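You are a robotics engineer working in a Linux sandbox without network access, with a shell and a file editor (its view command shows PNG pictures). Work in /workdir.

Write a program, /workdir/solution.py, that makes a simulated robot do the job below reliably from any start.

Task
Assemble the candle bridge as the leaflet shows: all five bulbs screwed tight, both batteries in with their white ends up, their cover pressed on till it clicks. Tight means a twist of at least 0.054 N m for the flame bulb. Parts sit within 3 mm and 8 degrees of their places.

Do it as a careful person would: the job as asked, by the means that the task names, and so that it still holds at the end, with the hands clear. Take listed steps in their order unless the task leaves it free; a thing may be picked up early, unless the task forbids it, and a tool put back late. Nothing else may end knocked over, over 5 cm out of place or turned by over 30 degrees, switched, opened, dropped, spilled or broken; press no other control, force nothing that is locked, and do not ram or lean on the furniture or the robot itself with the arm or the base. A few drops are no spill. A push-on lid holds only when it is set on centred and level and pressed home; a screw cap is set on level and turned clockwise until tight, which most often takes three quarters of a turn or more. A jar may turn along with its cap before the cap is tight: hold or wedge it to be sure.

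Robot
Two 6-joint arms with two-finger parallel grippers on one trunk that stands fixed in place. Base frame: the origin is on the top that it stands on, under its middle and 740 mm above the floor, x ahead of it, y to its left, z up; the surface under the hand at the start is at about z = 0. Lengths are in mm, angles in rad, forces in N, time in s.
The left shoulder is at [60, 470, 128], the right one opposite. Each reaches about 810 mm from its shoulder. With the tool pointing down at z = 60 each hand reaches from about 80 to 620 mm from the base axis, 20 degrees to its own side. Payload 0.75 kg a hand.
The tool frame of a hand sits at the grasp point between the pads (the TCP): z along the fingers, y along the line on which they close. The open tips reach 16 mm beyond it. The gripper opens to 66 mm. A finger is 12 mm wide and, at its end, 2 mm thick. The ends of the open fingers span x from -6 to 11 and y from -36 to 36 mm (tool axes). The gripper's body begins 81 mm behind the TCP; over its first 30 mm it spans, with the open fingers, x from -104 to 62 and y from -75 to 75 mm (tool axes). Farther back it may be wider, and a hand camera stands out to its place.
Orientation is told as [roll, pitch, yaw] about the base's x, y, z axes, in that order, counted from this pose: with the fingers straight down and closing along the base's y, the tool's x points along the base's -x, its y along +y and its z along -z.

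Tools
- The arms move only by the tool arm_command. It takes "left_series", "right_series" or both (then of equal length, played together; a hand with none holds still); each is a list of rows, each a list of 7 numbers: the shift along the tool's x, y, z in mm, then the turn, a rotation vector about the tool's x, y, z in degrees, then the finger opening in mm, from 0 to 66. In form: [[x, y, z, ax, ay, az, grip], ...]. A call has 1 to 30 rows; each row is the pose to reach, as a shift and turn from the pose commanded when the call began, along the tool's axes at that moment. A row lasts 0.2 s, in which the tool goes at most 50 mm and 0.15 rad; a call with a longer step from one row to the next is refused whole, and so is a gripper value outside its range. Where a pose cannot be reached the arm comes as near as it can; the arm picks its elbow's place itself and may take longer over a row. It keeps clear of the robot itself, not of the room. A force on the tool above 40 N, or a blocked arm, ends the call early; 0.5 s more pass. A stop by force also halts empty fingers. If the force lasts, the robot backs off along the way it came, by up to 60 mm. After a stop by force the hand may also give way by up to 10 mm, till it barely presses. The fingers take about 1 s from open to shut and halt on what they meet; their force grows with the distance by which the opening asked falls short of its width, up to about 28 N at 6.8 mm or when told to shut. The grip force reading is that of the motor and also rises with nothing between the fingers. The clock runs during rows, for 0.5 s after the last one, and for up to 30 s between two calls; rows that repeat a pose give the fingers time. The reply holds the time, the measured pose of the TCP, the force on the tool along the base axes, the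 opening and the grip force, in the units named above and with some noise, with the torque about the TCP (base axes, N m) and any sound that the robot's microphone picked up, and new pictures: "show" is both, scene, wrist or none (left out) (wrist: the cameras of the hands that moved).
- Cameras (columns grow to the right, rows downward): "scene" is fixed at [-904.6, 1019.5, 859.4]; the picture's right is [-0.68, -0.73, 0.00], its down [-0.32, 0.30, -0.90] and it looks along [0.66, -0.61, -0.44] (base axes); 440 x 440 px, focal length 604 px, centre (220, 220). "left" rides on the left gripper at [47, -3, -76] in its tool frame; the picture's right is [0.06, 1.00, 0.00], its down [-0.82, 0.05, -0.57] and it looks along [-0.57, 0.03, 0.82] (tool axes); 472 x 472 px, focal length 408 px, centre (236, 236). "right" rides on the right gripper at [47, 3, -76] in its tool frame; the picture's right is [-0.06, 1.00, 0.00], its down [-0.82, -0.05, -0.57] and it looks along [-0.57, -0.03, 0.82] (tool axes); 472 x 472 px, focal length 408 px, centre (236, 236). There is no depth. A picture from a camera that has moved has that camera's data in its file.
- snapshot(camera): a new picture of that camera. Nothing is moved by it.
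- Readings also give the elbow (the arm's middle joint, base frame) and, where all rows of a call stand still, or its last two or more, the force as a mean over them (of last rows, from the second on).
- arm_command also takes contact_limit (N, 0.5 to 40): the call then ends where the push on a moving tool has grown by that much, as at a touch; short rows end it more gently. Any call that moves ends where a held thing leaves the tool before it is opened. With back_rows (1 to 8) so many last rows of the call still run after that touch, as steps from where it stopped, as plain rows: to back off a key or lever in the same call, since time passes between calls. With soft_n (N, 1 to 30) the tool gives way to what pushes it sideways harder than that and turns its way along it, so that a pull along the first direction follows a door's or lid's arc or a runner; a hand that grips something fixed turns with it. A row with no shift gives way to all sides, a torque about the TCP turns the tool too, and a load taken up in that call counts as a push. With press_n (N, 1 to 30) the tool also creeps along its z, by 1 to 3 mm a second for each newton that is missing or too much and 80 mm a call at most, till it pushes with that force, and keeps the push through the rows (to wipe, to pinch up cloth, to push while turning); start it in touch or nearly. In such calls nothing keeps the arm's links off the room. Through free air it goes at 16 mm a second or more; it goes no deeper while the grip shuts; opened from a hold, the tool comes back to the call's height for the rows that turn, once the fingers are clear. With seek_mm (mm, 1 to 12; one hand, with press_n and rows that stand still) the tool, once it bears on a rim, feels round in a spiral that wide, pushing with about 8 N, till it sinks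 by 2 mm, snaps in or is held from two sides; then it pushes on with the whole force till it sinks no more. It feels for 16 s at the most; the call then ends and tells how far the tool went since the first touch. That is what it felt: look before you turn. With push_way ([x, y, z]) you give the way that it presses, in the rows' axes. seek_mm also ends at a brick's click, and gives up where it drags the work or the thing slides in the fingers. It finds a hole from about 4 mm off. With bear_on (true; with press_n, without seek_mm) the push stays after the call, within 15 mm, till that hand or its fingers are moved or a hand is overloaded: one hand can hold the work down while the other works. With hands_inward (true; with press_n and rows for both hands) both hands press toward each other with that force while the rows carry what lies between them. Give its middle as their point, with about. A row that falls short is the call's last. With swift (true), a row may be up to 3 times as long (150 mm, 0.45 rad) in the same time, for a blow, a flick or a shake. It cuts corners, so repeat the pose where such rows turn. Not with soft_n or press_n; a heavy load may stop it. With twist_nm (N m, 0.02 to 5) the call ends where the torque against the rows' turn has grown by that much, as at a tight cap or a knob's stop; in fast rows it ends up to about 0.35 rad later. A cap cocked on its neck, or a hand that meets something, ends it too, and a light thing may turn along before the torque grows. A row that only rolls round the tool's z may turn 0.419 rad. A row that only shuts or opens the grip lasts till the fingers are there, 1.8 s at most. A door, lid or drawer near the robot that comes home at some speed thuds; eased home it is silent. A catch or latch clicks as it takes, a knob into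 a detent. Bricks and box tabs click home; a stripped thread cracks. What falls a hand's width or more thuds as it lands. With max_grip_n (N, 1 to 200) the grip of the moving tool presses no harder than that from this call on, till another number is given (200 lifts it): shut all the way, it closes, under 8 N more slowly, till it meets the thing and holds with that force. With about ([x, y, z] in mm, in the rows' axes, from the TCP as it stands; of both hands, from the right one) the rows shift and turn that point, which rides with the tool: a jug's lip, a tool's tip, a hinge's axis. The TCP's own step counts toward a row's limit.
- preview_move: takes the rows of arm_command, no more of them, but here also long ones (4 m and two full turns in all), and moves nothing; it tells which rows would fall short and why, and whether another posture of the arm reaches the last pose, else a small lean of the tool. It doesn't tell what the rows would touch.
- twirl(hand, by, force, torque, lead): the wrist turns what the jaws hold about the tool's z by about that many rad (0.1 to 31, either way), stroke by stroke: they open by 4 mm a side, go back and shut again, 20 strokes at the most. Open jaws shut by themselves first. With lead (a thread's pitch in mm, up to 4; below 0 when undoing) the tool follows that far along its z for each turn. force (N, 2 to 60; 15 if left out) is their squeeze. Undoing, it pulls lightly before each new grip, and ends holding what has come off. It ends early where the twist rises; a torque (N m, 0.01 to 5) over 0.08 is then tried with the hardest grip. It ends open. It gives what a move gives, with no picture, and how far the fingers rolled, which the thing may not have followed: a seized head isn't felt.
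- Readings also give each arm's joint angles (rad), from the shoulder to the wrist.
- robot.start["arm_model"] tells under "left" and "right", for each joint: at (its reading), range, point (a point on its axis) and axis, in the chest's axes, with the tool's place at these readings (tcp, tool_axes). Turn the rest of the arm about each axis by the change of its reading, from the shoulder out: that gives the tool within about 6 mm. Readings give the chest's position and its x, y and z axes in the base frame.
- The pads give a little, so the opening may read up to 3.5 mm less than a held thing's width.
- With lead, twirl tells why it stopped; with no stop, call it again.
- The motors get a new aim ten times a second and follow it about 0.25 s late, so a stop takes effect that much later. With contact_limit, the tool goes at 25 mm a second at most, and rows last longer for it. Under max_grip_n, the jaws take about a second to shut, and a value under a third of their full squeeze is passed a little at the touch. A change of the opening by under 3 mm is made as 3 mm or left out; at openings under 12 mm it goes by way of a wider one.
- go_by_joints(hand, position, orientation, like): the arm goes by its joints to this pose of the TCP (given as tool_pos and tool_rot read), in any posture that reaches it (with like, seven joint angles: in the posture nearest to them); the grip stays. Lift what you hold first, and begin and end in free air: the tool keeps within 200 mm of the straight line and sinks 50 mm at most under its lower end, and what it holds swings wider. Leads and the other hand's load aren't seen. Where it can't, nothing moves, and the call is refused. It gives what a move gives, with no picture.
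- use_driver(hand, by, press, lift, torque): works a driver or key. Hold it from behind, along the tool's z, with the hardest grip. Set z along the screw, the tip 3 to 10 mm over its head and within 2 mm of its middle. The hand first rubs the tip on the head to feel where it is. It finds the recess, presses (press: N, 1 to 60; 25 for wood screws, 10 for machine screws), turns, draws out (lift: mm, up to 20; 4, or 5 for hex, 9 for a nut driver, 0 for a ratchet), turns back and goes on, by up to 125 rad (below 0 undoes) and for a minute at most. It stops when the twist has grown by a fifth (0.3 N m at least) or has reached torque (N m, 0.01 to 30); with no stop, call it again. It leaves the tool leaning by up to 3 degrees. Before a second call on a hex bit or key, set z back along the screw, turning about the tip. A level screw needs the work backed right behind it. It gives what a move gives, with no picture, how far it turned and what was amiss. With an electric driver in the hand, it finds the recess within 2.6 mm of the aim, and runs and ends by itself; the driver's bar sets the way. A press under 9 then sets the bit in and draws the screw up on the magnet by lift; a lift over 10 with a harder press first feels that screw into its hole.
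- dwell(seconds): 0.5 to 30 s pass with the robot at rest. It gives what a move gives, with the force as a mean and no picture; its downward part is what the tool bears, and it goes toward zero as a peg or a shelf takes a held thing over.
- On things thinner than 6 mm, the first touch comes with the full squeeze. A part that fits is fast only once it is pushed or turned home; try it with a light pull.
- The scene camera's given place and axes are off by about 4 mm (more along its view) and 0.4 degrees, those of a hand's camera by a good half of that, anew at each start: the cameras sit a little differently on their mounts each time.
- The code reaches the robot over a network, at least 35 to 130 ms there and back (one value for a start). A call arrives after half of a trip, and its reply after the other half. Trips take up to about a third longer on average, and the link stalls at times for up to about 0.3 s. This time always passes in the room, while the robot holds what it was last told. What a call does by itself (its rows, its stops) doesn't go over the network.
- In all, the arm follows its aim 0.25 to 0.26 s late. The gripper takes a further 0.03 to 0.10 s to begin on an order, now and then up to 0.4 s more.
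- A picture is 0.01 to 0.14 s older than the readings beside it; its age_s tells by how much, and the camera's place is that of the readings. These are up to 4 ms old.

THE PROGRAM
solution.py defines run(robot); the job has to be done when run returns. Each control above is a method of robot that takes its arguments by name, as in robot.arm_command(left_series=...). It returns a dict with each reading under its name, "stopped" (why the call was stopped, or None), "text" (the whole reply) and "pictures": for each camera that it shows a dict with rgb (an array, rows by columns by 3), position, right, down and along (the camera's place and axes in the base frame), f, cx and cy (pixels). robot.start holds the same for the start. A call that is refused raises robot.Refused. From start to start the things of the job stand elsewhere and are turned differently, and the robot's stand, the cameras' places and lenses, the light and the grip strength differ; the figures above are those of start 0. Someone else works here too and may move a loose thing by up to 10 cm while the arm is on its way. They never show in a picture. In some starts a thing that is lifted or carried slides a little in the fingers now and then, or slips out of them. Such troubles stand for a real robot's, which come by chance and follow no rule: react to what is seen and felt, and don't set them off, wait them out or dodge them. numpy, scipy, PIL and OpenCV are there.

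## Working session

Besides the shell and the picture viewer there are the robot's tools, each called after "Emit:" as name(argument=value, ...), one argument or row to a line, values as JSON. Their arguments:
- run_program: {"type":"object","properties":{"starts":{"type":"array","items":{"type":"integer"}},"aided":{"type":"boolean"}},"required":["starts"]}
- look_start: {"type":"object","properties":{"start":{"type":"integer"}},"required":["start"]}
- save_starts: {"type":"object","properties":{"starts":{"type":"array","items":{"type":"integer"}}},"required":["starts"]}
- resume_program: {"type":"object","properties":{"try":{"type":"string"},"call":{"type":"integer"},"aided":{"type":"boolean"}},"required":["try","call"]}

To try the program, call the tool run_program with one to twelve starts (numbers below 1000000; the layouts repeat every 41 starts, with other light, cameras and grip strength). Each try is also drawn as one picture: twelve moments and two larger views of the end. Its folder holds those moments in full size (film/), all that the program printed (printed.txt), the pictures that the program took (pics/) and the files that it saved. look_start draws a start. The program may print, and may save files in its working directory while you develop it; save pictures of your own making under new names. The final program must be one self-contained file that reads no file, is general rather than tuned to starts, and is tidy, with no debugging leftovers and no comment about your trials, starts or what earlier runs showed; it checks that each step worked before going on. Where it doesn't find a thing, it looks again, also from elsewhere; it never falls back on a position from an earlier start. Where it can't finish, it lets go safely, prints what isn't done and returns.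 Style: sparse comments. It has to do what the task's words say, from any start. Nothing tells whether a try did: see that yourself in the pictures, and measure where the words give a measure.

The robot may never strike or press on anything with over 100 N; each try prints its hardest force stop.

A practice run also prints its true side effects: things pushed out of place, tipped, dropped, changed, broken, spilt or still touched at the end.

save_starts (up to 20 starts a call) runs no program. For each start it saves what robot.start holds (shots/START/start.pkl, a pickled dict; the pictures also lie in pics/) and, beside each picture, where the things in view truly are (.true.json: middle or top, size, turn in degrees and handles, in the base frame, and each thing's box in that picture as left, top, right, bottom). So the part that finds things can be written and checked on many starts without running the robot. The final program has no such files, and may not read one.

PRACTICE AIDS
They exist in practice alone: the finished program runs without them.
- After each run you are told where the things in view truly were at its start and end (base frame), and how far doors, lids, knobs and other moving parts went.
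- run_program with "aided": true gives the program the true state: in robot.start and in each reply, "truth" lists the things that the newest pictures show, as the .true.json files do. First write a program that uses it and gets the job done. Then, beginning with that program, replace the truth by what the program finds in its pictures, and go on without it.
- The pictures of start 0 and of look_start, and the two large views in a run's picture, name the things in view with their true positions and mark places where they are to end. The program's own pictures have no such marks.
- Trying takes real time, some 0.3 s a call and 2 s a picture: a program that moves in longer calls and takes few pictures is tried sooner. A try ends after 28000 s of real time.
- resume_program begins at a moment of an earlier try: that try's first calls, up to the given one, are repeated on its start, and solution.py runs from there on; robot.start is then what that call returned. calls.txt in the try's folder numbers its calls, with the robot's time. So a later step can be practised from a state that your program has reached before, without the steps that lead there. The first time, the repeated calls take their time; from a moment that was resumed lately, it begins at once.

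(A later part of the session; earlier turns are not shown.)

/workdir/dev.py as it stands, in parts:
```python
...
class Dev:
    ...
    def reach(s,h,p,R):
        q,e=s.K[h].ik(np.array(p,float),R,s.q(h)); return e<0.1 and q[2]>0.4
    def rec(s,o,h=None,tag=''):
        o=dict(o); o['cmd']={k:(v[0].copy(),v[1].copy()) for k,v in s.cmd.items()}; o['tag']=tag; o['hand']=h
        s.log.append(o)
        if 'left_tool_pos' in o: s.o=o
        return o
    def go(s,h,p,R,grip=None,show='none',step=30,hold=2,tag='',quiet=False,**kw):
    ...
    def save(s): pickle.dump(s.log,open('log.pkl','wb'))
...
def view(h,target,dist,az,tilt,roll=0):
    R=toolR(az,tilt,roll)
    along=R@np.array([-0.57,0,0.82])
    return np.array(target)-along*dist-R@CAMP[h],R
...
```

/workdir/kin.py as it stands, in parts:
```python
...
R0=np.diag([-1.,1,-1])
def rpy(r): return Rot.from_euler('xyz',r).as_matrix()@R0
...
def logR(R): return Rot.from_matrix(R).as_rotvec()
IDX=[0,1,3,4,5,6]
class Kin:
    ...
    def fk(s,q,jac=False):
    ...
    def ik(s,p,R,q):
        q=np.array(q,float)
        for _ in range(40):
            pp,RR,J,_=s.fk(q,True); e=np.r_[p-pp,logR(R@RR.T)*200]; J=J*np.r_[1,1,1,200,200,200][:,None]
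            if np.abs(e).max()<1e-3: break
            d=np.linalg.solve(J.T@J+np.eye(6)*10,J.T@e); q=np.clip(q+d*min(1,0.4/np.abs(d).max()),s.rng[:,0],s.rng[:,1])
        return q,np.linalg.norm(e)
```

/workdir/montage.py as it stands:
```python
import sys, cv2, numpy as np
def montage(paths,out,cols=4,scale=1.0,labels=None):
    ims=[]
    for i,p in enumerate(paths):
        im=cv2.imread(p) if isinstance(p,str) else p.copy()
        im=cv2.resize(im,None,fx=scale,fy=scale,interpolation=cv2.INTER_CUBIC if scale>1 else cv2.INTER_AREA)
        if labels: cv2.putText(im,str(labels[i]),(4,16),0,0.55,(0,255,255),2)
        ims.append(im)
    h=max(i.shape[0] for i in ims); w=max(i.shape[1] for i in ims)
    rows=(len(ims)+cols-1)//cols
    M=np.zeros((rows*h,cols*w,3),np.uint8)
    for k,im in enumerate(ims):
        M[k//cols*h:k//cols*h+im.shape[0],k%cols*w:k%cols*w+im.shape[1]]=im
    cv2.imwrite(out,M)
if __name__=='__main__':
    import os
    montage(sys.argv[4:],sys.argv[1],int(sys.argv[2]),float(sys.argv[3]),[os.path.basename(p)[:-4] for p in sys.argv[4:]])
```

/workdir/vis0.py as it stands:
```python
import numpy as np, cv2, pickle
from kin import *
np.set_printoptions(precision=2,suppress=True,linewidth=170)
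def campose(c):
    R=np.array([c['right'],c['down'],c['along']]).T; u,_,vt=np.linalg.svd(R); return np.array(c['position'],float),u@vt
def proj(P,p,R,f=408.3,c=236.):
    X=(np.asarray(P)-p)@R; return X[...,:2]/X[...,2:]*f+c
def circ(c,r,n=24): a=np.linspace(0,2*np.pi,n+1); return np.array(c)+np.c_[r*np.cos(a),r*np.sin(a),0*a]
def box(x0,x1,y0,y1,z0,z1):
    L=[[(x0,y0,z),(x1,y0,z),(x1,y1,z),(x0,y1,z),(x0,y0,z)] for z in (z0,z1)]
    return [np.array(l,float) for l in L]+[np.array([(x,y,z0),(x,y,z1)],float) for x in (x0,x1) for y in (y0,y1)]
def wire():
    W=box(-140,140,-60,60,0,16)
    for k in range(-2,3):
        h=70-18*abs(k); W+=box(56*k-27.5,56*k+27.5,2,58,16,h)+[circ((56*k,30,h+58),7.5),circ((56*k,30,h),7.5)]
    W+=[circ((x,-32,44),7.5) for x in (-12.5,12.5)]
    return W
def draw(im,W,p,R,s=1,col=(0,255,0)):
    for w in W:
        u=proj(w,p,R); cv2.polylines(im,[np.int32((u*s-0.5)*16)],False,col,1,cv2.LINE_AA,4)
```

View /workdir/v/a.png

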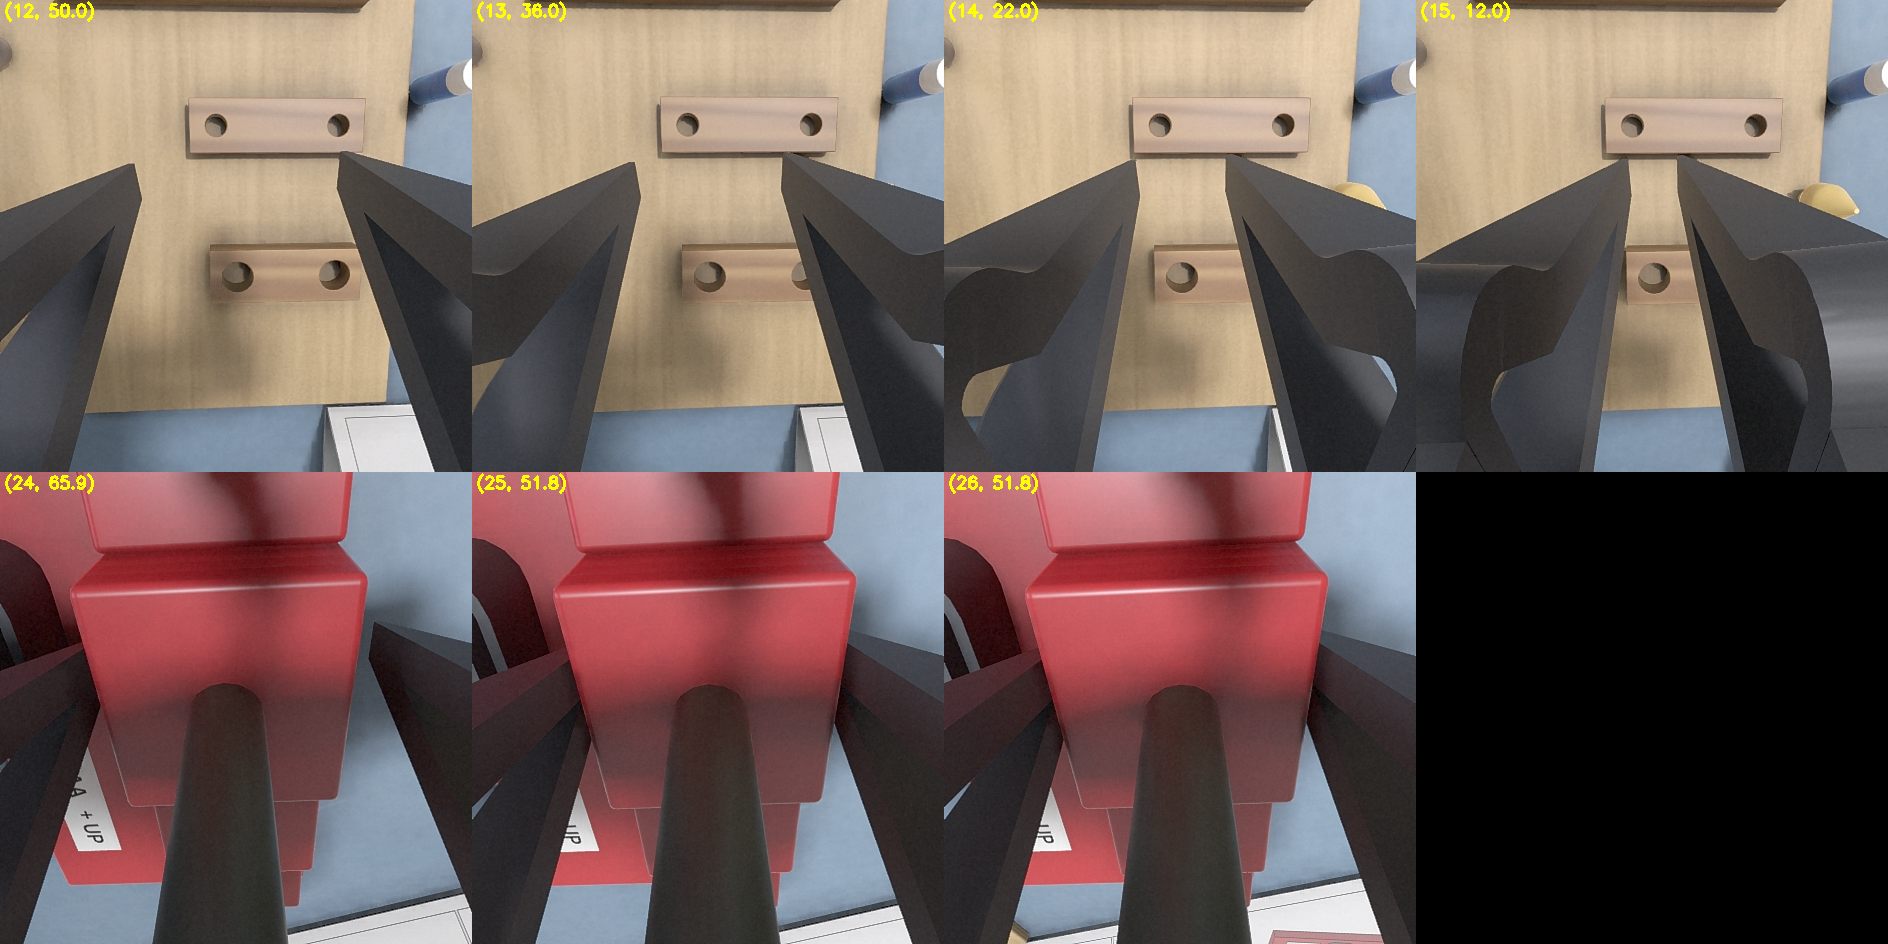

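```bash
cd /workdir; cat > solution.py <<'E'
import sys; sys.path.insert(0,'/workdir')
from dev import *
import time
def run(robot):
    D=Dev(robot); rng=np.random.default_rng(1)
    print(robot.preview_move(right_series=[[0,0,10,0,0,0,66],[0,700,10,0,0,0,66]]))
    t0=time.time()
    o=robot.go_by_joints(hand='left',position=[250,300,200],orientation=[0,0,0]); print(o['text'][:330]); D.cmd['left']=[np.array([250,300,200.]),R0]; D.rec(o,'left','gbj')
    o=robot.go_by_joints(hand='right',position=[250,-300,200],orientation=[0,0,0]); print(o['right_tool_pos'],o['right_tool_rot'],o['clock']); D.cmd['right']=[np.array([250,-300,200.]),R0]; D.rec(o,'right','gbj')
    for h,sg in(('right',-1),('left',1)):
        for c,r in(([250,sg*280,150],[0,0,0]),([230,sg*100,210],[0,0,-sg*60]),([320,sg*50,215],[0,0,-sg*20]),([420,sg*380,150],[0,25,0])):
            D.go(h,c,r,quiet=True)
            q0,_=D.K[h].ik(*D.cmd[h],D.q(h))
            for k in range(22):
                q=q0+np.radians(rng.uniform(-1,1,6)*[1.2,2.5,2.5,1.5,1.5,1.5])
                D.go(h,*D.K[h].fk(q),step=[4,10,30][k%3],hold=[1,3][k%2],quiet=True,tag='rand')
        D.go(h,[250,sg*300,200],[0,0,0])
    print('real',time.time()-t0,len(D.log))
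    h='right'
    D.go(h,[200,-150,60],[0,0,0],grip=0,step=15)
    for z in(30,20,15,10,5,0,-5,-10,-15,-20,-25,-15,-5,5,15,30,60):
        D.go(h,[200,-150,z],[0,0,0],step=4,tag='press')
    D.go(h,[200,-150,200],[0,0,0],grip=66)
    D.save()
E
```

```text
(no output)
```

Emit:
run_program(
  starts=[0],
)

```text
start 0: the program ran to its end; ended at 333 s after 208 calls; force stops 2, the hardest at 52 N; side effects: none; picture: runs/008_start0/film.png
truly, at the start (base frame, mm): candle bridge middle [213.0, -21.0, 64.0], turned -23.0 degrees; candle collar middle [127.0, 204.0, 14.0], turned -168.0 degrees; candle sleeve middle [400.0, 220.0, 32.0], turned -13.0 degrees; candle collar middle [54.0, 263.0, 7.0], turned 93.0 degrees; candle sleeve middle [398.0, 345.0, 32.0], turned 56.0 degrees; candle collar middle [294.0, 156.0, 15.0], turned -54.0 degrees; candle sleeve middle [350.0, 325.0, 32.0], turned -90.0 degrees; candle collar middle [247.0, 248.0, 15.0], turned 47.0 degrees; candle sleeve middle [207.0, 177.0, 32.0], turned -102.0 degrees; battery middle [251.0, -220.0, 25.0], turned -24.0 degrees; battery middle [235.0, -434.0, 33.0], turned -152.0 degrees; flame bulb middle [150.0, -362.0, 34.0], turned -96.0 degrees; flame bulb middle [109.0, -181.0, 9.0], turned -176.0 degrees; flame bulb middle [186.0, -443.0, 34.0], turned 111.0 degrees; flame bulb middle [371.0, -456.0, 34.0], turned 33.0 degrees; flame bulb middle [307.0, -238.0, 34.0], turned 54.0 degrees
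truly, at the end (base frame, mm): candle bridge middle [213.0, -21.0, 64.0], turned -23.0 degrees; candle collar middle [127.0, 204.0, 14.0], turned -168.0 degrees; candle sleeve middle [400.0, 220.0, 32.0], turned -13.0 degrees; candle collar middle [54.0, 263.0, 7.0], turned 93.0 degrees; candle sleeve middle [398.0, 345.0, 32.0], turned 56.0 degrees; candle collar middle [294.0, 156.0, 15.0], turned -54.0 degrees; candle collar middle [247.0, 248.0, 15.0], turned 47.0 degrees; candle sleeve middle [207.0, 177.0, 32.0], turned -102.0 degrees; battery middle [251.0, -220.0, 25.0], turned -24.0 degrees; battery middle [235.0, -434.0, 33.0], turned -152.0 degrees; flame bulb middle [150.0, -362.0, 34.0], turned -96.0 degrees; flame bulb middle [109.0, -181.0, 9.0], turned -176.0 degrees; flame bulb middle [186.0, -443.0, 34.0], turned 111.0 degrees; flame bulb middle [371.0, -456.0, 34.0], turned 33.0 degrees; flame bulb middle [307.0, -238.0, 34.0], turned 54.0 degrees; battery cover middle [307.0, -466.0, 22.0], turned -164.0 degrees
 -3.8] [-1.03  0.29 -0.23] F [-4.3, -12.1, 1.6] g 0.0 22.0 None 304.2
190 press right [ 200. -150.   30.] err [-0.1 -0.2 -0.1] [-0.17  0.   -0.23] F [1.4, 0.7, 6.3] g 0.0 21.6 None 306.8
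191 press right [ 200. -150.   20.] err [0.1 0.1 0.2] [-0.17 -0.11 -0.23] F [1.5, 1.6, 6.1] g 0.0 22.2 None 308.4
192 press right [ 200. -150.   15.] err [0.3 0.6 1. ] [-0.06 -0.11 -0.23] F [1.1, 0.9, 9.5] g 0.0 21.7 None 309.7
193 press right [ 200. -150.   10.] err [0.2 0.5 5.9] [ 0.11 -0.17 -0.17] F [1.2, 0.2, 23.5] g 0.0 21.4 None 311.1
194 press right [ 200. -150.    5.] err [ 0.2  0.5 10.9] [ 0.29 -0.29 -0.23] F [-0.9, -3.6, 36.2] g 0.0 21.9 None 312.5
195 press right [ 200. -150.    0.] err [-0.1  1.5 16. ] [ 0.69 -0.29 -0.17] F [0.7, 3.5, -0.9] g 0.0 0.0 stopped in row 3 (right hand): the force on the tool passed its limit at 52 N (the readings are from after the stop); the commanded pose is now the measured one 313.5
196 press right [ 200. -150.   -5.] err [ 0.1  2.5 20.9] [ 1.03 -0.35 -0.23] F [-0.9, -0.9, 9.7] g 0.1 0.7 None 314.9
197 press right [ 200. -150.  -10.] err [ 0.1  3.  25.9] [ 1.2  -0.52 -0.11] F [-0.1, 0.2, 21.2] g 1.3 3.3 None 316.2
198 press right [ 200. -150.  -15.] err [ 0.1  3.4 31. ] [ 1.37 -0.57 -0.11] F [-2.7, -4.3, 33.7] g 2.1 5.7 None 317.6
199 press right [ 200. -150.  -20.] err [ 0.   3.9 36. ] [ 1.66 -0.63 -0.11] F [1.6, 1.2, 0.2] g 3.4 0.2 stopped in row 3 (right hand): the force on the tool passed its limit at 52 N (the readings are from after the stop); the commanded pose is now the measured one 318.6
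200 press right [ 200. -150.  -25.] err [ 0.7  5.4 40.9] [ 2.06 -0.92 -0.1 ] F [-1.0, 0.8, 5.2] g 0.0 21.7 None 320.0
201 press right [ 200. -150.  -15.] err [-1.4  1.1 31.1] [ 0.8  -0.29 -0.06] F [-1.9, -2.0, -5.5] g 0.0 22.0 None 321.6
202 press right [ 200. -150.   -5.] err [-2.1 -1.  26. ] [ 0.11 -0.   -0.11] F [-0.2, -0.5, -10.2] g 0.0 21.8 None 323.2
203 press right [ 200. -150.    5.] err [-2.4 -1.1 25.7] [ 0.11 -0.   -0.11] F [-0.3, 0.2, -9.2] g 0.0 21.3 None 324.8
204 press right [ 200. -150.   15.] err [-2.3 -1.6 26.4] [ 0.11 -0.   -0.11] F [0.2, 0.7, -10.8] g 0.0 21.7 None 326.3
205 press right [ 200. -150.   30.] err [-2.1 -0.9 26. ] [ 0.11 -0.   -0.11] F [-1.3, -0.3, -10.8] g 0.0 22.1 None 328.1
206 press right [ 200. -150.   60.] err [-1.8 -0.9 26.2] [ 0.11 -0.   -0.23] F [0.9, 1.9, -8.5] g 0.0 22.1 None 330.7
207  right [ 200. -150.  200.] err [-2.  -2.2 25.7] [ 0.4  -0.12 -0.23] F [-0.8, 0.4, -8.5] g 65.9 0.0 None 332.7
```

```bash
cd /workdir; ls; head -30 runs/008_start0/printed.txt | cut -c1-700; cat > fr.py <<'E'
import pickle,numpy as np
from kin import *
np.set_printoptions(precision=2,suppress=True,linewidth=170)
L=pickle.load(open('runs/008_start0/log.pkl','rb'))
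for h in('right','left'):
    K=Kin(L[0],h); prev=None; rows=[]
    for o in L[1:]:
        if o['hand']!=h or o['tag']=='press': continue
        q,_=K.ik(np.array(o[h+'_tool_pos']),rpy(o[h+'_tool_rot']),np.array(o[h+'_joint angles'])[IDX])
        q=np.array(o[h+'_joint angles'])[IDX]
        qc,_=K.ik(*o['cmd'][h],q)
        if o['tag']=='rand': rows.append((q,qc-q,q-prev))
        prev=q
    for g in range(4):
        R=np.degrees(rows[g*22:g*22+22]); print(h,np.radians(R[0,0]))
        for j in range(6):
            u=R[:,2,j]>0.2; d=R[:,2,j]<-0.2
            a,b=R[u,1,j],R[d,1,j]
            print('  j',j,'up %.2f+-%.2f (%d) down %.2f+-%.2f (%d)  bias %.2f half %.2f'%(np.median(a),a.std(),len(a),np.median(b),b.std(),len(b),(np.median(a)+np.median(b))/2,(np.median(a)-np.median(b))/2))
E
python3 fr.py 2>&1 | grep -v Warn
```

```text
__pycache__
ba0.py
ba1.pkl
ba1.py
dev.py
err0.py
err1.py
hull.py
kin.py
montage.py
pics
runs
shots
solution.py
start0
stats.py
t.py
v
vis0.py
{'stopped': None, 'text': 'right hand would fall short: row 2 (row 2: joint 5 at its end (1 is at the shoulder); short by 546.0 mm and 0.0 rad; no clear posture reaches the last pose from here)', 'right hand would fall short': 'row 2 (row 2: joint 5 at its end (1 is at the shoulder); short by 546.0 mm and 0.0 rad; no clear posture reaches the last pose from here)', 'pictures': {}}
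clock: 2.3
left_tool_pos: [250.3, 298.3, 194.5]
left_tool_rot: [0.016, 0.019, 0.002]
left_force: [8.6, -8.5, 5.4]
left_ft_torque: [0.2, 0.2, 0.07]
left_grip_width: 65.9
left_finger_force: 0.0
left_joint angles: [0.733, -0.314, 0.0, 2.011, 0.002, 1.471, 0.733]
left_elbow: [33.1, 493.8, 432.1]
right_tool_pos: [289.3, -205.1, 310.7
[250.9, -298.3, 194.6] [-0.019, 0.017, -0.002] 3.9
95  right [ 250. -300.  200.] err [ 1.2  0.  -5.4] [-1.09  1.14  0.13] F [12.4, 7.6, 4.5] g 65.9 0.1 None 149.8
188  left [250. 300. 200.] err [ 1.6  0.3 -6.3] [ 1.03  1.32 -0.01] F [10.4, -7.0, 5.2] g 65.9 0.1 None 300.2
real 256.1248300075531 189
189  right [ 200. -150.   60.] err [-1.9 -4.8 -3.8] [-1.03  0.29 -0.23] F [-4.3, -12.1, 1.6] g 0.0 22.0 None 304.2
190 press right [ 200. -150.   30.] err [-0.1 -0.2 -0.1] [-0.17  0.   -0.23] F [1.4, 0.7, 6.3] g 0.0 21.6 None 306.8
191 press right [ 200. -150.   20.] err [0.1 0.1 0.2] [-0.17 -0.11 -0.23] F [1.5, 1.6, 6.1] g 0.0 22.2 None 308.4
192 press right [ 200. -150.   15.] err [0.3 0.6 1. ] [-0.06 -0.11 -0.23] F [1.1, 0.9, 9.5] g 0.0 21.7 None 309.7
193 press right [ 200. -150.   10.] err [0.2 0.5 5.9] [ 0.11 -0.17 -0.17] F [1.2, 0.2, 23.5] g 0.0 21.4 None 311.1
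194 press right [ 200. -150.    5.] err [ 0.2  0.5 10.9] [ 0.29 -0.29 -0.23] F [-0.9, -3.6, 36.2] g 0.0 21.9 None 312.5
195 press right [ 200. -150.    0.] err [-0.1  1.5 16. ] [ 0.69 -0.29 -0.17] F [0.7, 3.5, -0.9] g 0.0 0.0 stopped in row 3 (right hand): the force on the tool passed its limit at 52 N (the readings are from after the stop); the commanded pose is now the measured one 313.5
196 press right [ 200. -150.   -5.] err [ 0.1  2.5 20.9] [ 1.03 -0.35 -0.23] F [-0.9, -0.9, 9.7] g 0.1 0.7 None 314.9
197 press right [ 200. -150.  -10.] err [ 0.1  3.  25.9] [ 1.2  -0.52 -0.11] F [-0.1, 0.2, 21.2] g 1.3 3.3 None 316.2
198 press right [ 200. -150.  -15.] err [ 0.1  3.4 31. ] [ 1.37 -0.57 -0.11] F [-2.7, -4.3, 33.7] g 2.1 5.7 None 317.6
199 press right [ 200. -150.  -20.] err [ 0.   3.9 36. ] [ 1.66 -0.63 -0.11] F [1.6, 1.2, 0.2] g 3.4 0.2 stopped in row 3 (right hand): the force on the tool passed its limit at 52 N (the readings are from after the stop); the commanded pose is now the measured one 318.6
200 press right [ 200. -150.  -25.] err [ 0.7  5.4 40.9] [ 2.06 -0.92 -0.1 ] F [-1.0, 0.8, 5.2] g 0.0 21.7 None 320.0
201 press right [ 200. -150.  -15.] err [-1.4  1.1 31.1] [ 0.8  -0.29 -0.06] F [-1.9, -2.0, -5.5] g 0.0 22.0 None 321.6
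202 press right [ 200. -150.   -5.] err [-2.1 -1.  26. ] [ 0.11 -0.   -0.11] F [-0.2, -0.5, -10.2] g 0.0 21.8 None 323.2
203 press right [ 200. -150.    5.] err [-2.4 -1.1 25.7] [ 0.11 -0.   -0.11] F [-0.3, 0.2, -9.2] g 0.0 21.3 None 324.8
right [ 0.79 -0.22  2.09  0.02  1.28  0.79]
  j 0 up 0.16+-0.13 (6) down -0.14+-0.09 (9)  bias 0.01 half 0.15
  j 1 up 0.13+-0.10 (9) down -1.51+-0.12 (9)  bias -0.69 half 0.82
  j 2 up 0.00+-0.12 (6) down -0.77+-0.07 (7)  bias -0.38 half 0.38
  j 3 up 0.13+-0.14 (9) down -0.05+-0.11 (9)  bias 0.04 half 0.09
  j 4 up 0.12+-0.10 (8) down -0.14+-0.13 (9)  bias -0.01 half 0.13
  j 5 up 0.19+-0.15 (6) down 0.02+-0.28 (10)  bias 0.11 half 0.08
right [1.16 0.19 1.45 0.01 1.56 0.11]
  j 0 up 0.17+-0.06 (9) down -0.12+-0.10 (9)  bias 0.02 half 0.15
  j 1 up -0.05+-0.09 (7) down -2.18+-0.07 (5)  bias -1.12 half 1.06
  j 2 up -0.12+-0.19 (12) down -0.78+-0.19 (6)  bias -0.45 half 0.33
  j 3 up 0.18+-0.11 (7) down -0.07+-0.11 (10)  bias 0.05 half 0.12
  j 4 up 0.09+-0.17 (14) down -0.13+-0.11 (8)  bias -0.02 half 0.11
  j 5 up 0.20+-0.13 (9) down -0.15+-0.15 (8)  bias 0.02 half 0.17
right [1.03 0.52 0.85 0.02 1.77 0.66]
  j 0 up 0.19+-0.13 (8) down -0.20+-0.06 (8)  bias -0.00 half 0.19
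  j 1 up -0.33+-0.06 (6) down -2.52+-0.20 (4)  bias -1.42 half 1.10
  j 2 up -0.05+-0.30 (8) down -0.69+-0.24 (9)  bias -0.37 half 0.32
  j 3 up 0.19+-0.13 (8) down -0.17+-0.14 (10)  bias 0.01 half 0.18
  j 4 up 0.01+-0.22 (10) down -0.01+-0.21 (9)  bias -0.00 half 0.01
  j 5 up 0.13+-0.15 (10) down -0.03+-0.14 (7)  bias 0.05 half 0.08
right [0.21 0.35 1.41 0.07 1.82 0.22]
  j 0 up 0.17+-0.06 (10) down -0.11+-0.05 (9)  bias 0.03 half 0.14
  j 1 up -0.11+-0.09 (4) down -2.31+-0.11 (2)  bias -1.21 half 1.10
  j 2 up 0.01+-0.16 (9) down -0.79+-0.10 (9)  bias -0.39 half 0.40
  j 3 up 0.19+-0.09 (8) down -0.04+-0.10 (7)  bias 0.07 half 0.11
  j 4 up 0.28+-0.10 (9) down -0.18+-0.15 (10)  bias 0.05 half 0.23
  j 5 up 0.12+-0.12 (10) down -0.12+-0.14 (10)  bias 0.00 half 0.12
left [ 0.78 -0.25  2.11  0.    1.29  0.78]
  j 0 up 0.08+-0.12 (9) down 0.03+-0.13 (6)  bias 0.06 half 0.03
  j 1 up 0.01+-0.10 (8) down -1.44+-0.10 (7)  bias -0.71 half 0.73
  j 2 up 0.07+-0.13 (8) down -0.68+-0.13 (7)  bias -0.31 half 0.38
  j 3 up 0.03+-0.12 (8) down -0.12+-0.08 (10)  bias -0.05 half 0.07
  j 4 up 0.16+-0.09 (8) down -0.23+-0.12 (9)  bias -0.04 half 0.20
  j 5 up 0.13+-0.14 (7) down -0.05+-0.19 (10)  bias 0.04 half 0.09
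left [ 1.14  0.2   1.46 -0.02  1.57  0.11]
  j 0 up 0.18+-0.09 (7) down -0.12+-0.11 (9)  bias 0.03 half 0.15
  j 1 up -0.26+-0.13 (8) down -1.99+-0.17 (7)  bias -1.13 half 0.87
  j 2 up -0.02+-0.21 (10) down -0.75+-0.17 (9)  bias -0.38 half 0.36
  j 3 up 0.02+-0.12 (10) down -0.09+-0.11 (8)  bias -0.04 half 0.06
  j 4 up 0.15+-0.16 (11) down -0.05+-0.20 (7)  bias 0.05 half 0.10
  j 5 up 0.30+-0.10 (10) down -0.11+-0.09 (7)  bias 0.10 half 0.21
left [1.03 0.51 0.9  0.01 1.74 0.68]
  j 0 up 0.16+-0.06 (12) down -0.12+-0.06 (9)  bias 0.02 half 0.14
  j 1 up -0.28+-0.11 (7) down -2.51+-0.16 (5)  bias -1.39 half 1.11
  j 2 up -0.02+-0.29 (9) down -0.69+-0.26 (11)  bias -0.35 half 0.33
  j 3 up 0.01+-0.13 (12) down -0.21+-0.13 (8)  bias -0.10 half 0.11
  j 4 up 0.08+-0.21 (9) down -0.06+-0.16 (11)  bias 0.01 half 0.07
  j 5 up 0.28+-0.13 (8) down -0.14+-0.16 (8)  bias 0.07 half 0.21
left [0.2  0.36 1.42 0.11 1.81 0.2 ]
  j 0 up 0.06+-0.10 (4) down -0.15+-0.05 (9)  bias -0.05 half 0.11
  j 1 up -0.24+-0.07 (6) down -2.26+-0.05 (5)  bias -1.25 half 1.01
  j 2 up 0.12+-0.19 (10) down -0.68+-0.17 (8)  bias -0.28 half 0.40
  j 3 up 0.13+-0.13 (9) down -0.16+-0.05 (8)  bias -0.01 half 0.15
  j 4 up 0.27+-0.09 (11) down -0.14+-0.20 (8)  bias 0.06 half 0.21
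  j 5 up 0.14+-0.18 (10) down -0.14+-0.11 (10)  bias -0.00 half 0.14
```

```bash
cd /workdir; cat > fr.py <<'E'
import pickle,numpy as np
from kin import *
from scipy.optimize import least_squares
np.set_printoptions(precision=2,suppress=True,linewidth=170)
L=pickle.load(open('runs/008_start0/log.pkl','rb'))
for h in('right','left'):
    K=Kin(L[0],h); prev=None; rows=[]
    for i,o in enumerate(L[1:]):
        if o['hand']!=h or o['tag']=='press': continue
        q=np.array(o[h+'_joint angles'])[IDX]
        p,R,J,P=K.fk(q,True)
        W=np.r_[[1/.1]*3,[1/.0005]*3][:,None]
        e=np.r_[np.array(o[h+'_tool_pos'])-p,logR(rpy(o[h+'_tool_rot'])@R.T)]
        q=q+np.linalg.lstsq(np.vstack([J*W,np.eye(6)/.0005]),np.r_[e*W[:,0],np.zeros(6)],rcond=None)[0]
        qc,_=K.ik(*o['cmd'][h],q)
        rad=lambda X:np.linalg.norm((X-P[0])[:2])
        if o['tag']=='rand': rows.append((q,qc,prev,J,rad(P[4])/400,(rad(P[4])-60*np.cos(q[1])-300*np.sin(q[1]))/300,qc-pc))
        prev=q; pc=qc
    q,qc,pv,J,r1,r2,dc=[np.array(x) for x in zip(*rows)]
    def pred(x):
        b=np.tile(x[:6],(len(q),1)); w=np.tile(x[6:12],(len(q),1)); b[:,1]+=x[12]*r1; w[:,1]+=x[13]*r1; b[:,2]+=x[14]*r2; w[:,2]+=x[15]*r2
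        return np.clip(pv,qc-np.radians(b+w),qc-np.radians(b-w))
    s=least_squares(lambda x:np.degrees(pred(x)-q).ravel(),np.r_[0,0,0,0,0,0,.15,.3,.3,.1,.1,.1,-1,.5,-.3,0])
    r=np.degrees(pred(s.x)-q); print(h,s.x,'\n',r.std(0),'corr\n',np.corrcoef(r.T))
    e=np.einsum('nij,nj->ni',J,np.radians(r)); print('tcp',e[:,:3].std(0),np.degrees(e[:,3:]).std(0))
    if h=='right':
        for k in range(22,44): print(k%3,k%2,np.degrees(dc[k]),np.degrees(qc[k]-q[k]),r[k])
E
python3 fr.py 2>&1 | grep -v Warn
```

```text
right [ 0.04  0.19  0.53  0.03  0.01  0.01  0.16  0.43  1.66  0.14  0.12  0.11 -1.29  0.59 -0.92 -1.32] 
 [0.08 0.09 0.16 0.12 0.17 0.15] corr
 [[ 1.    0.21 -0.2  -0.54  0.22  0.35]
 [ 0.21  1.   -0.58 -0.02  0.55  0.09]
 [-0.2  -0.58  1.    0.02 -0.73 -0.04]
 [-0.54 -0.02  0.02  1.   -0.1  -0.29]
 [ 0.22  0.55 -0.73 -0.1   1.    0.12]
 [ 0.35  0.09 -0.04 -0.29  0.12  1.  ]]
tcp [0.43 0.44 0.65] [0.14 0.13 0.13]
1 0 [1.13 1.37 1.46 0.78 0.29 1.25] [ 0.16  0.   -0.16  0.27  0.24  0.08] [-0.03  0.11 -0.12  0.1   0.11 -0.05]
2 1 [-0.68 -1.37 -3.57 -0.81 -1.15 -2.35] [-0.08 -1.43 -0.74 -0.12 -0.19 -0.26] [ 0.04 -0.07 -0.01 -0.01 -0.07 -0.16]
0 0 [-0.44  1.42  1.09  0.84  0.94  0.05] [-0.2  -0.03 -0.44  0.15  0.44 -0.16] [-0.08  0.08 -0.4  -0.02  0.31 -0.06]
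1 1 [ 1.1  -1.92  0.    0.23 -1.2   1.75] [ 0.16 -1.91 -0.47  0.24 -0.16  0.28] [-0.04  0.03 -0.03  0.07 -0.04  0.16]
2 0 [-1.87 -0.05 -0.32 -0.02  0.8   0.72] [-0.22 -1.97 -0.68  0.14  0.14  0.26] [-0.1  -0.01  0.05 -0.03  0.01  0.13]
0 1 [ 1.05  1.51  1.45 -1.6   0.02 -0.1 ] [ 0.24 -0.45  0.08 -0.07 -0.04  0.16] [ 0.05  0.02  0.13  0.04 -0.17  0.04]
1 0 [-1.02  1.47  1.18  0.15  0.74 -1.68] [-0.01 -0.04 -0.16 -0.    0.11 -0.15] [ 0.11  0.08 -0.12 -0.09 -0.02 -0.05]
2 1 [ 0.43 -2.42 -3.71  0.4   0.99 -0.29] [ 0.06 -2.33 -0.73  0.29 -0.02 -0.19] [-0.13 -0.12  0.    0.12 -0.15 -0.09]
0 0 [ 0.88 -0.31  0.96  1.23 -2.86  0.05] [ 0.14 -2.14 -0.08  0.2  -0.17 -0.06] [-0.06  0.06 -0.04  0.03 -0.05  0.04]
1 1 [ 0.6  -0.9   3.2  -0.9   2.37  0.98] [ 0.25 -2.16 -0.1  -0.21  0.34  0.26] [ 0.06  0.02 -0.05 -0.11  0.21  0.13]
2 0 [-1.53  2.49 -4.11 -0.48 -1.3  -0.46] [ 0.01 -0.01 -1.   -0.26 -0.01  0.18] [ 0.13  0.1  -0.26 -0.16  0.11  0.28]
0 1 [-0.56 -2.69  2.68 -0.18  1.26  0.38] [-0.26 -2.26  0.   -0.01  0.31  0.23] [-0.14 -0.08  0.05  0.1   0.18  0.1 ]
1 0 [ 1.76  2.55  0.2  -0.3  -0.03 -1.06] [ 0.22 -0.16 -0.09 -0.05  0.02 -0.18] [ 0.03 -0.06 -0.05  0.05 -0.12 -0.08]
2 1 [-1.89  1.15 -0.31  1.46 -0.76  1.08] [-0.18 -0.07 -0.34  0.24 -0.13 -0.02] [-0.06  0.04  0.06  0.07 -0.01 -0.14]
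0 0 [-0.1  -3.88  0.67 -0.61 -1.11  1.02] [-0.14 -2.13 -0.17 -0.06  0.11  0.21] [-0.02  0.04 -0.13  0.05  0.23  0.08]
1 1 [ 0.29  1.62 -2.65  0.44  0.35 -2.45] [ 0.17 -0.5  -0.53  0.07 -0.13 -0.11] [ 0.02  0.01  0.2  -0.11 -0.26 -0.01]
2 0 [-0.26 -1.68  0.24 -0.54  0.52  2.47] [-0.1  -2.19 -0.26  0.12 -0.02 -0.06] [-0.02 -0.02  0.03  0.23 -0.15 -0.19]
0 1 [ 2.18  3.11  2.4   0.92  1.46 -2.8 ] [ 0.29 -0.17  0.02 -0.04  0.16  0.02] [ 0.09 -0.06  0.06 -0.22  0.03  0.12]
1 0 [-2.01 -2.18 -2.89 -0.74 -2.04  0.73] [-0.06 -2.28 -0.76 -0.08 -0.14  0.03] [ 0.06 -0.09 -0.02  0.03 -0.02 -0.09]
2 1 [ 0.41 -1.31  3.24  0.15  1.04 -0.69] [ 0.15 -2.32  0.27  0.11 -0.12 -0.04] [-0.04 -0.16  0.31  0.04 -0.26  0.06]
0 0 [ 0.34  2.94 -2.92 -0.8  -1.76  0.14] [ 0.11 -0.01 -1.05  0.03 -0.    0.02] [-0.08  0.09 -0.31  0.14  0.11 -0.08]
1 1 [-0.51 -1.35  1.53  1.5   0.89 -0.18] [-0.14 -1.39  0.21  0.16  0.09 -0.07] [-0.02 -0.02  0.26 -0.02 -0.04  0.03]
left [ 0.03  0.12  0.19 -0.03  0.03  0.03  0.12  0.27 -0.21  0.12  0.18  0.17 -1.21  0.67 -0.54  0.6 ] 
 [0.09 0.11 0.2  0.11 0.17 0.15] corr
 [[ 1.   -0.14  0.06 -0.56 -0.08  0.49]
 [-0.14  1.   -0.5   0.01  0.49 -0.12]
 [ 0.06 -0.5   1.    0.03 -0.76 -0.03]
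 [-0.56  0.01  0.03  1.   -0.07 -0.5 ]
 [-0.08  0.49 -0.76 -0.07  1.   -0.03]
 [ 0.49 -0.12 -0.03 -0.5  -0.03  1.  ]]
tcp [0.5  0.45 0.89] [0.15 0.12 0.13]
```

```bash
cd /workdir; cat > solution.py <<'E'
import sys; sys.path.insert(0,'/workdir')
from dev import *
import time
def run(robot):
    D=Dev(robot)
    for h,y in(('left',300),('right',-300)):
        o=robot.go_by_joints(hand=h,position=[250,y,200],orientation=[0,0,0]); D.cmd[h]=[np.array([250,y,200.]),R0]; D.rec(o,h,'gbj')
    h='right'
    D.go(h,[250,-150,200],[0,0,40])
    for k in range(1,13): D.go(h,[250,-150,190-2*k],[0,0,40],step=4,hold=0,tag='down')
    for k in range(4): D.go(h,[250,-150,166],[0,0,40],step=4,hold=0,tag='still')
    def looks(h,T,L):
        for az,tilt,dist in L:
            p,R=view(h,T,dist,az,tilt)
            lift=max(0,88-p[2]); 
            while p[2]<88: dist+=5; p,R=view(h,T,dist,az,tilt)
            if not D.reach(h,p,R): print('skip',T,az,tilt); continue
            pc,Rc=D.cmd[h]
            if np.linalg.norm(p-pc)>60: D.go(h,[pc[0],pc[1],max(pc[2],130)],Rc,quiet=True,hold=0)
            D.go(h,p,R,show='wrist',hold=1,tag='look',quiet=True)
    looks('right',[280,-230,35],[(30,0,140),(20,-35,200),(70,-20,150),(60,25,150)])
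    looks('right',[109,-181,10],[(70,10,170),(90,-20,190)])
    looks('right',[320,-462,25],[(0,-10,160),(-20,25,170),(40,15,160)])
    looks('left',[294,156,15],[(-50,0,160),(-60,-35,220),(-20,25,170)])
    looks('left',[207,177,35],[(-60,-10,150),(-50,-38,200),(-80,25,140)])
    looks('left',[127,204,15],[(-70,-20,190),(-120,0,170)])
    D.save()
E
```

```text
(no output)
```

Emit:
run_program(
  starts=[0],
  aided=true,
)

```text
start 0: the program ran to its end; ended at 72 s after 51 calls; force stops 0; side effects: none; picture: runs/009_start0/film.png
truly, at the start (base frame, mm): candle bridge middle [213.0, -21.0, 64.0], turned -23.0 degrees; candle collar middle [127.0, 204.0, 14.0], turned -168.0 degrees; candle sleeve middle [400.0, 220.0, 32.0], turned -13.0 degrees; candle collar middle [54.0, 263.0, 7.0], turned 93.0 degrees; candle sleeve middle [398.0, 345.0, 32.0], turned 56.0 degrees; candle collar middle [294.0, 156.0, 15.0], turned -54.0 degrees; candle sleeve middle [350.0, 325.0, 32.0], turned -90.0 degrees; candle collar middle [247.0, 248.0, 15.0], turned 47.0 degrees; candle sleeve middle [207.0, 177.0, 32.0], turned -102.0 degrees; battery middle [251.0, -220.0, 25.0], turned -24.0 degrees; battery middle [235.0, -434.0, 33.0], turned -152.0 degrees; flame bulb middle [150.0, -362.0, 34.0], turned -96.0 degrees; flame bulb middle [109.0, -181.0, 9.0], turned -176.0 degrees; flame bulb middle [186.0, -443.0, 34.0], turned 111.0 degrees; flame bulb middle [371.0, -456.0, 34.0], turned 33.0 degrees; flame bulb middle [307.0, -238.0, 34.0], turned 54.0 degrees
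truly, at the end (base frame, mm): candle bridge middle [213.0, -21.0, 64.0], turned -23.0 degrees; candle collar middle [127.0, 204.0, 14.0], turned -168.0 degrees; candle sleeve middle [400.0, 220.0, 32.0], turned -13.0 degrees; candle collar middle [54.0, 263.0, 7.0], turned 93.0 degrees; candle sleeve middle [398.0, 345.0, 32.0], turned 56.0 degrees; candle sleeve middle [258.0, 341.0, 32.0], turned -66.0 degrees; candle collar middle [247.0, 248.0, 15.0], turned 47.0 degrees; candle sleeve middle [207.0, 177.0, 32.0], turned -102.0 degrees; battery middle [251.0, -220.0, 25.0], turned -24.0 degrees; battery middle [235.0, -434.0, 33.0], turned -152.0 degrees; flame bulb middle [150.0, -362.0, 34.0], turned -96.0 degrees; flame bulb middle [109.0, -181.0, 9.0], turned -176.0 degrees; flame bulb middle [186.0, -443.0, 34.0], turned 111.0 degrees; flame bulb middle [371.0, -456.0, 34.0], turned 33.0 degrees; flame bulb middle [307.0, -238.0, 34.0], turned 54.0 degrees; battery cover middle [307.0, -466.0, 22.0], turned -164.0 degrees
3  right [ 250. -150.  200.] err [ 0.4 -3.  -4.9] [-0.65  0.51 -0.41] F [-6.3, -12.6, -7.3] g 65.9 0.1 None 6.0
4 down right [ 250. -150.  188.] err [ 0.7 -1.   0.4] [-0.22  0.26 -0.18] F [0.8, 1.2, 6.8] g 65.9 0.1 None 7.4
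5 down right [ 250. -150.  186.] err [ 0.6 -1.1  0.4] [-0.22  0.26 -0.18] F [1.1, 1.0, 6.7] g 65.9 0.1 None 8.2
6 down right [ 250. -150.  184.] err [ 0.7 -1.   0.4] [-0.22  0.26 -0.18] F [1.3, 0.4, 7.7] g 65.9 0.1 None 9.0
7 down right [ 250. -150.  182.] err [ 0.6 -1.1  0. ] [-0.22  0.26 -0.18] F [1.3, 1.8, 6.2] g 65.9 0.1 None 9.8
8 down right [ 250. -150.  180.] err [ 0.4 -1.3  0. ] [-0.22  0.26 -0.18] F [-0.1, 1.4, 6.4] g 65.9 0.1 None 10.6
9 down right [ 250. -150.  178.] err [ 0.8 -0.8 -0.6] [-0.22  0.26 -0.18] F [2.0, 2.0, 5.9] g 65.9 0.0 None 11.4
10 down right [ 250. -150.  176.] err [ 0.6 -1.  -0.2] [-0.22  0.26 -0.18] F [1.7, 1.6, 6.6] g 65.9 0.1 None 12.2
11 down right [ 250. -150.  174.] err [ 0.6 -0.8 -0.2] [-0.22  0.26 -0.18] F [0.8, 1.6, 6.5] g 65.9 0.0 None 12.9
12 down right [ 250. -150.  172.] err [ 0.4 -0.7  0.1] [-0.22  0.26 -0.18] F [0.3, 2.1, 6.6] g 65.9 0.0 None 13.7
13 down right [ 250. -150.  170.] err [ 0.3 -1.   0.2] [-0.22  0.26 -0.18] F [1.4, 1.5, 6.1] g 65.9 0.1 None 14.5
14 down right [ 250. -150.  168.] err [ 0.  -1.   0.7] [-0.22  0.26 -0.18] F [1.3, 1.6, 6.8] g 65.9 0.1 None 15.3
15 down right [ 250. -150.  166.] err [ 0.6 -0.3  0.1] [-0.22  0.26 -0.18] F [0.6, 1.9, 6.6] g 65.9 0.1 None 16.1
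16 still right [ 250. -150.  166.] err [ 0.5 -0.4 -0.2] [-0.22  0.26 -0.18] F [0.5, 0.6, 7.5] g 65.9 0.1 None 16.8
17 still right [ 250. -150.  166.] err [ 0.6 -0.6 -0.5] [-0.29  0.35 -0.24] F [0.8, 1.0, 6.1] g 65.9 0.0 None 17.6
18 still right [ 250. -150.  166.] err [ 0.6 -0.7 -0.7] [-0.29  0.35 -0.24] F [0.0, 1.0, 5.1] g 65.9 0.1 None 18.4
19 still right [ 250. -150.  166.] err [ 0.5 -0.7 -0.9] [-0.29  0.35 -0.24] F [-0.7, 0.3, 5.2] g 65.9 0.1 None 19.2
```

```bash
cd /workdir; python3 -c "
from vis0 import *
from montage import montage
L=pickle.load(open('runs/009_start0/log.pkl','rb'))
ims=[];lb=[]
for i,o in enumerate(L):
    if o.get('tag')=='look':
        c=o['pictures'][o['hand']]; ims.append((255*(c['rgb'][::-1,::-1,::-1]/255.)**0.85).astype(np.uint8)[90:400,80:390]); lb.append(i)
montage(ims,'v/a.png',6,1,lb)
"
```

```text
(no output)
```

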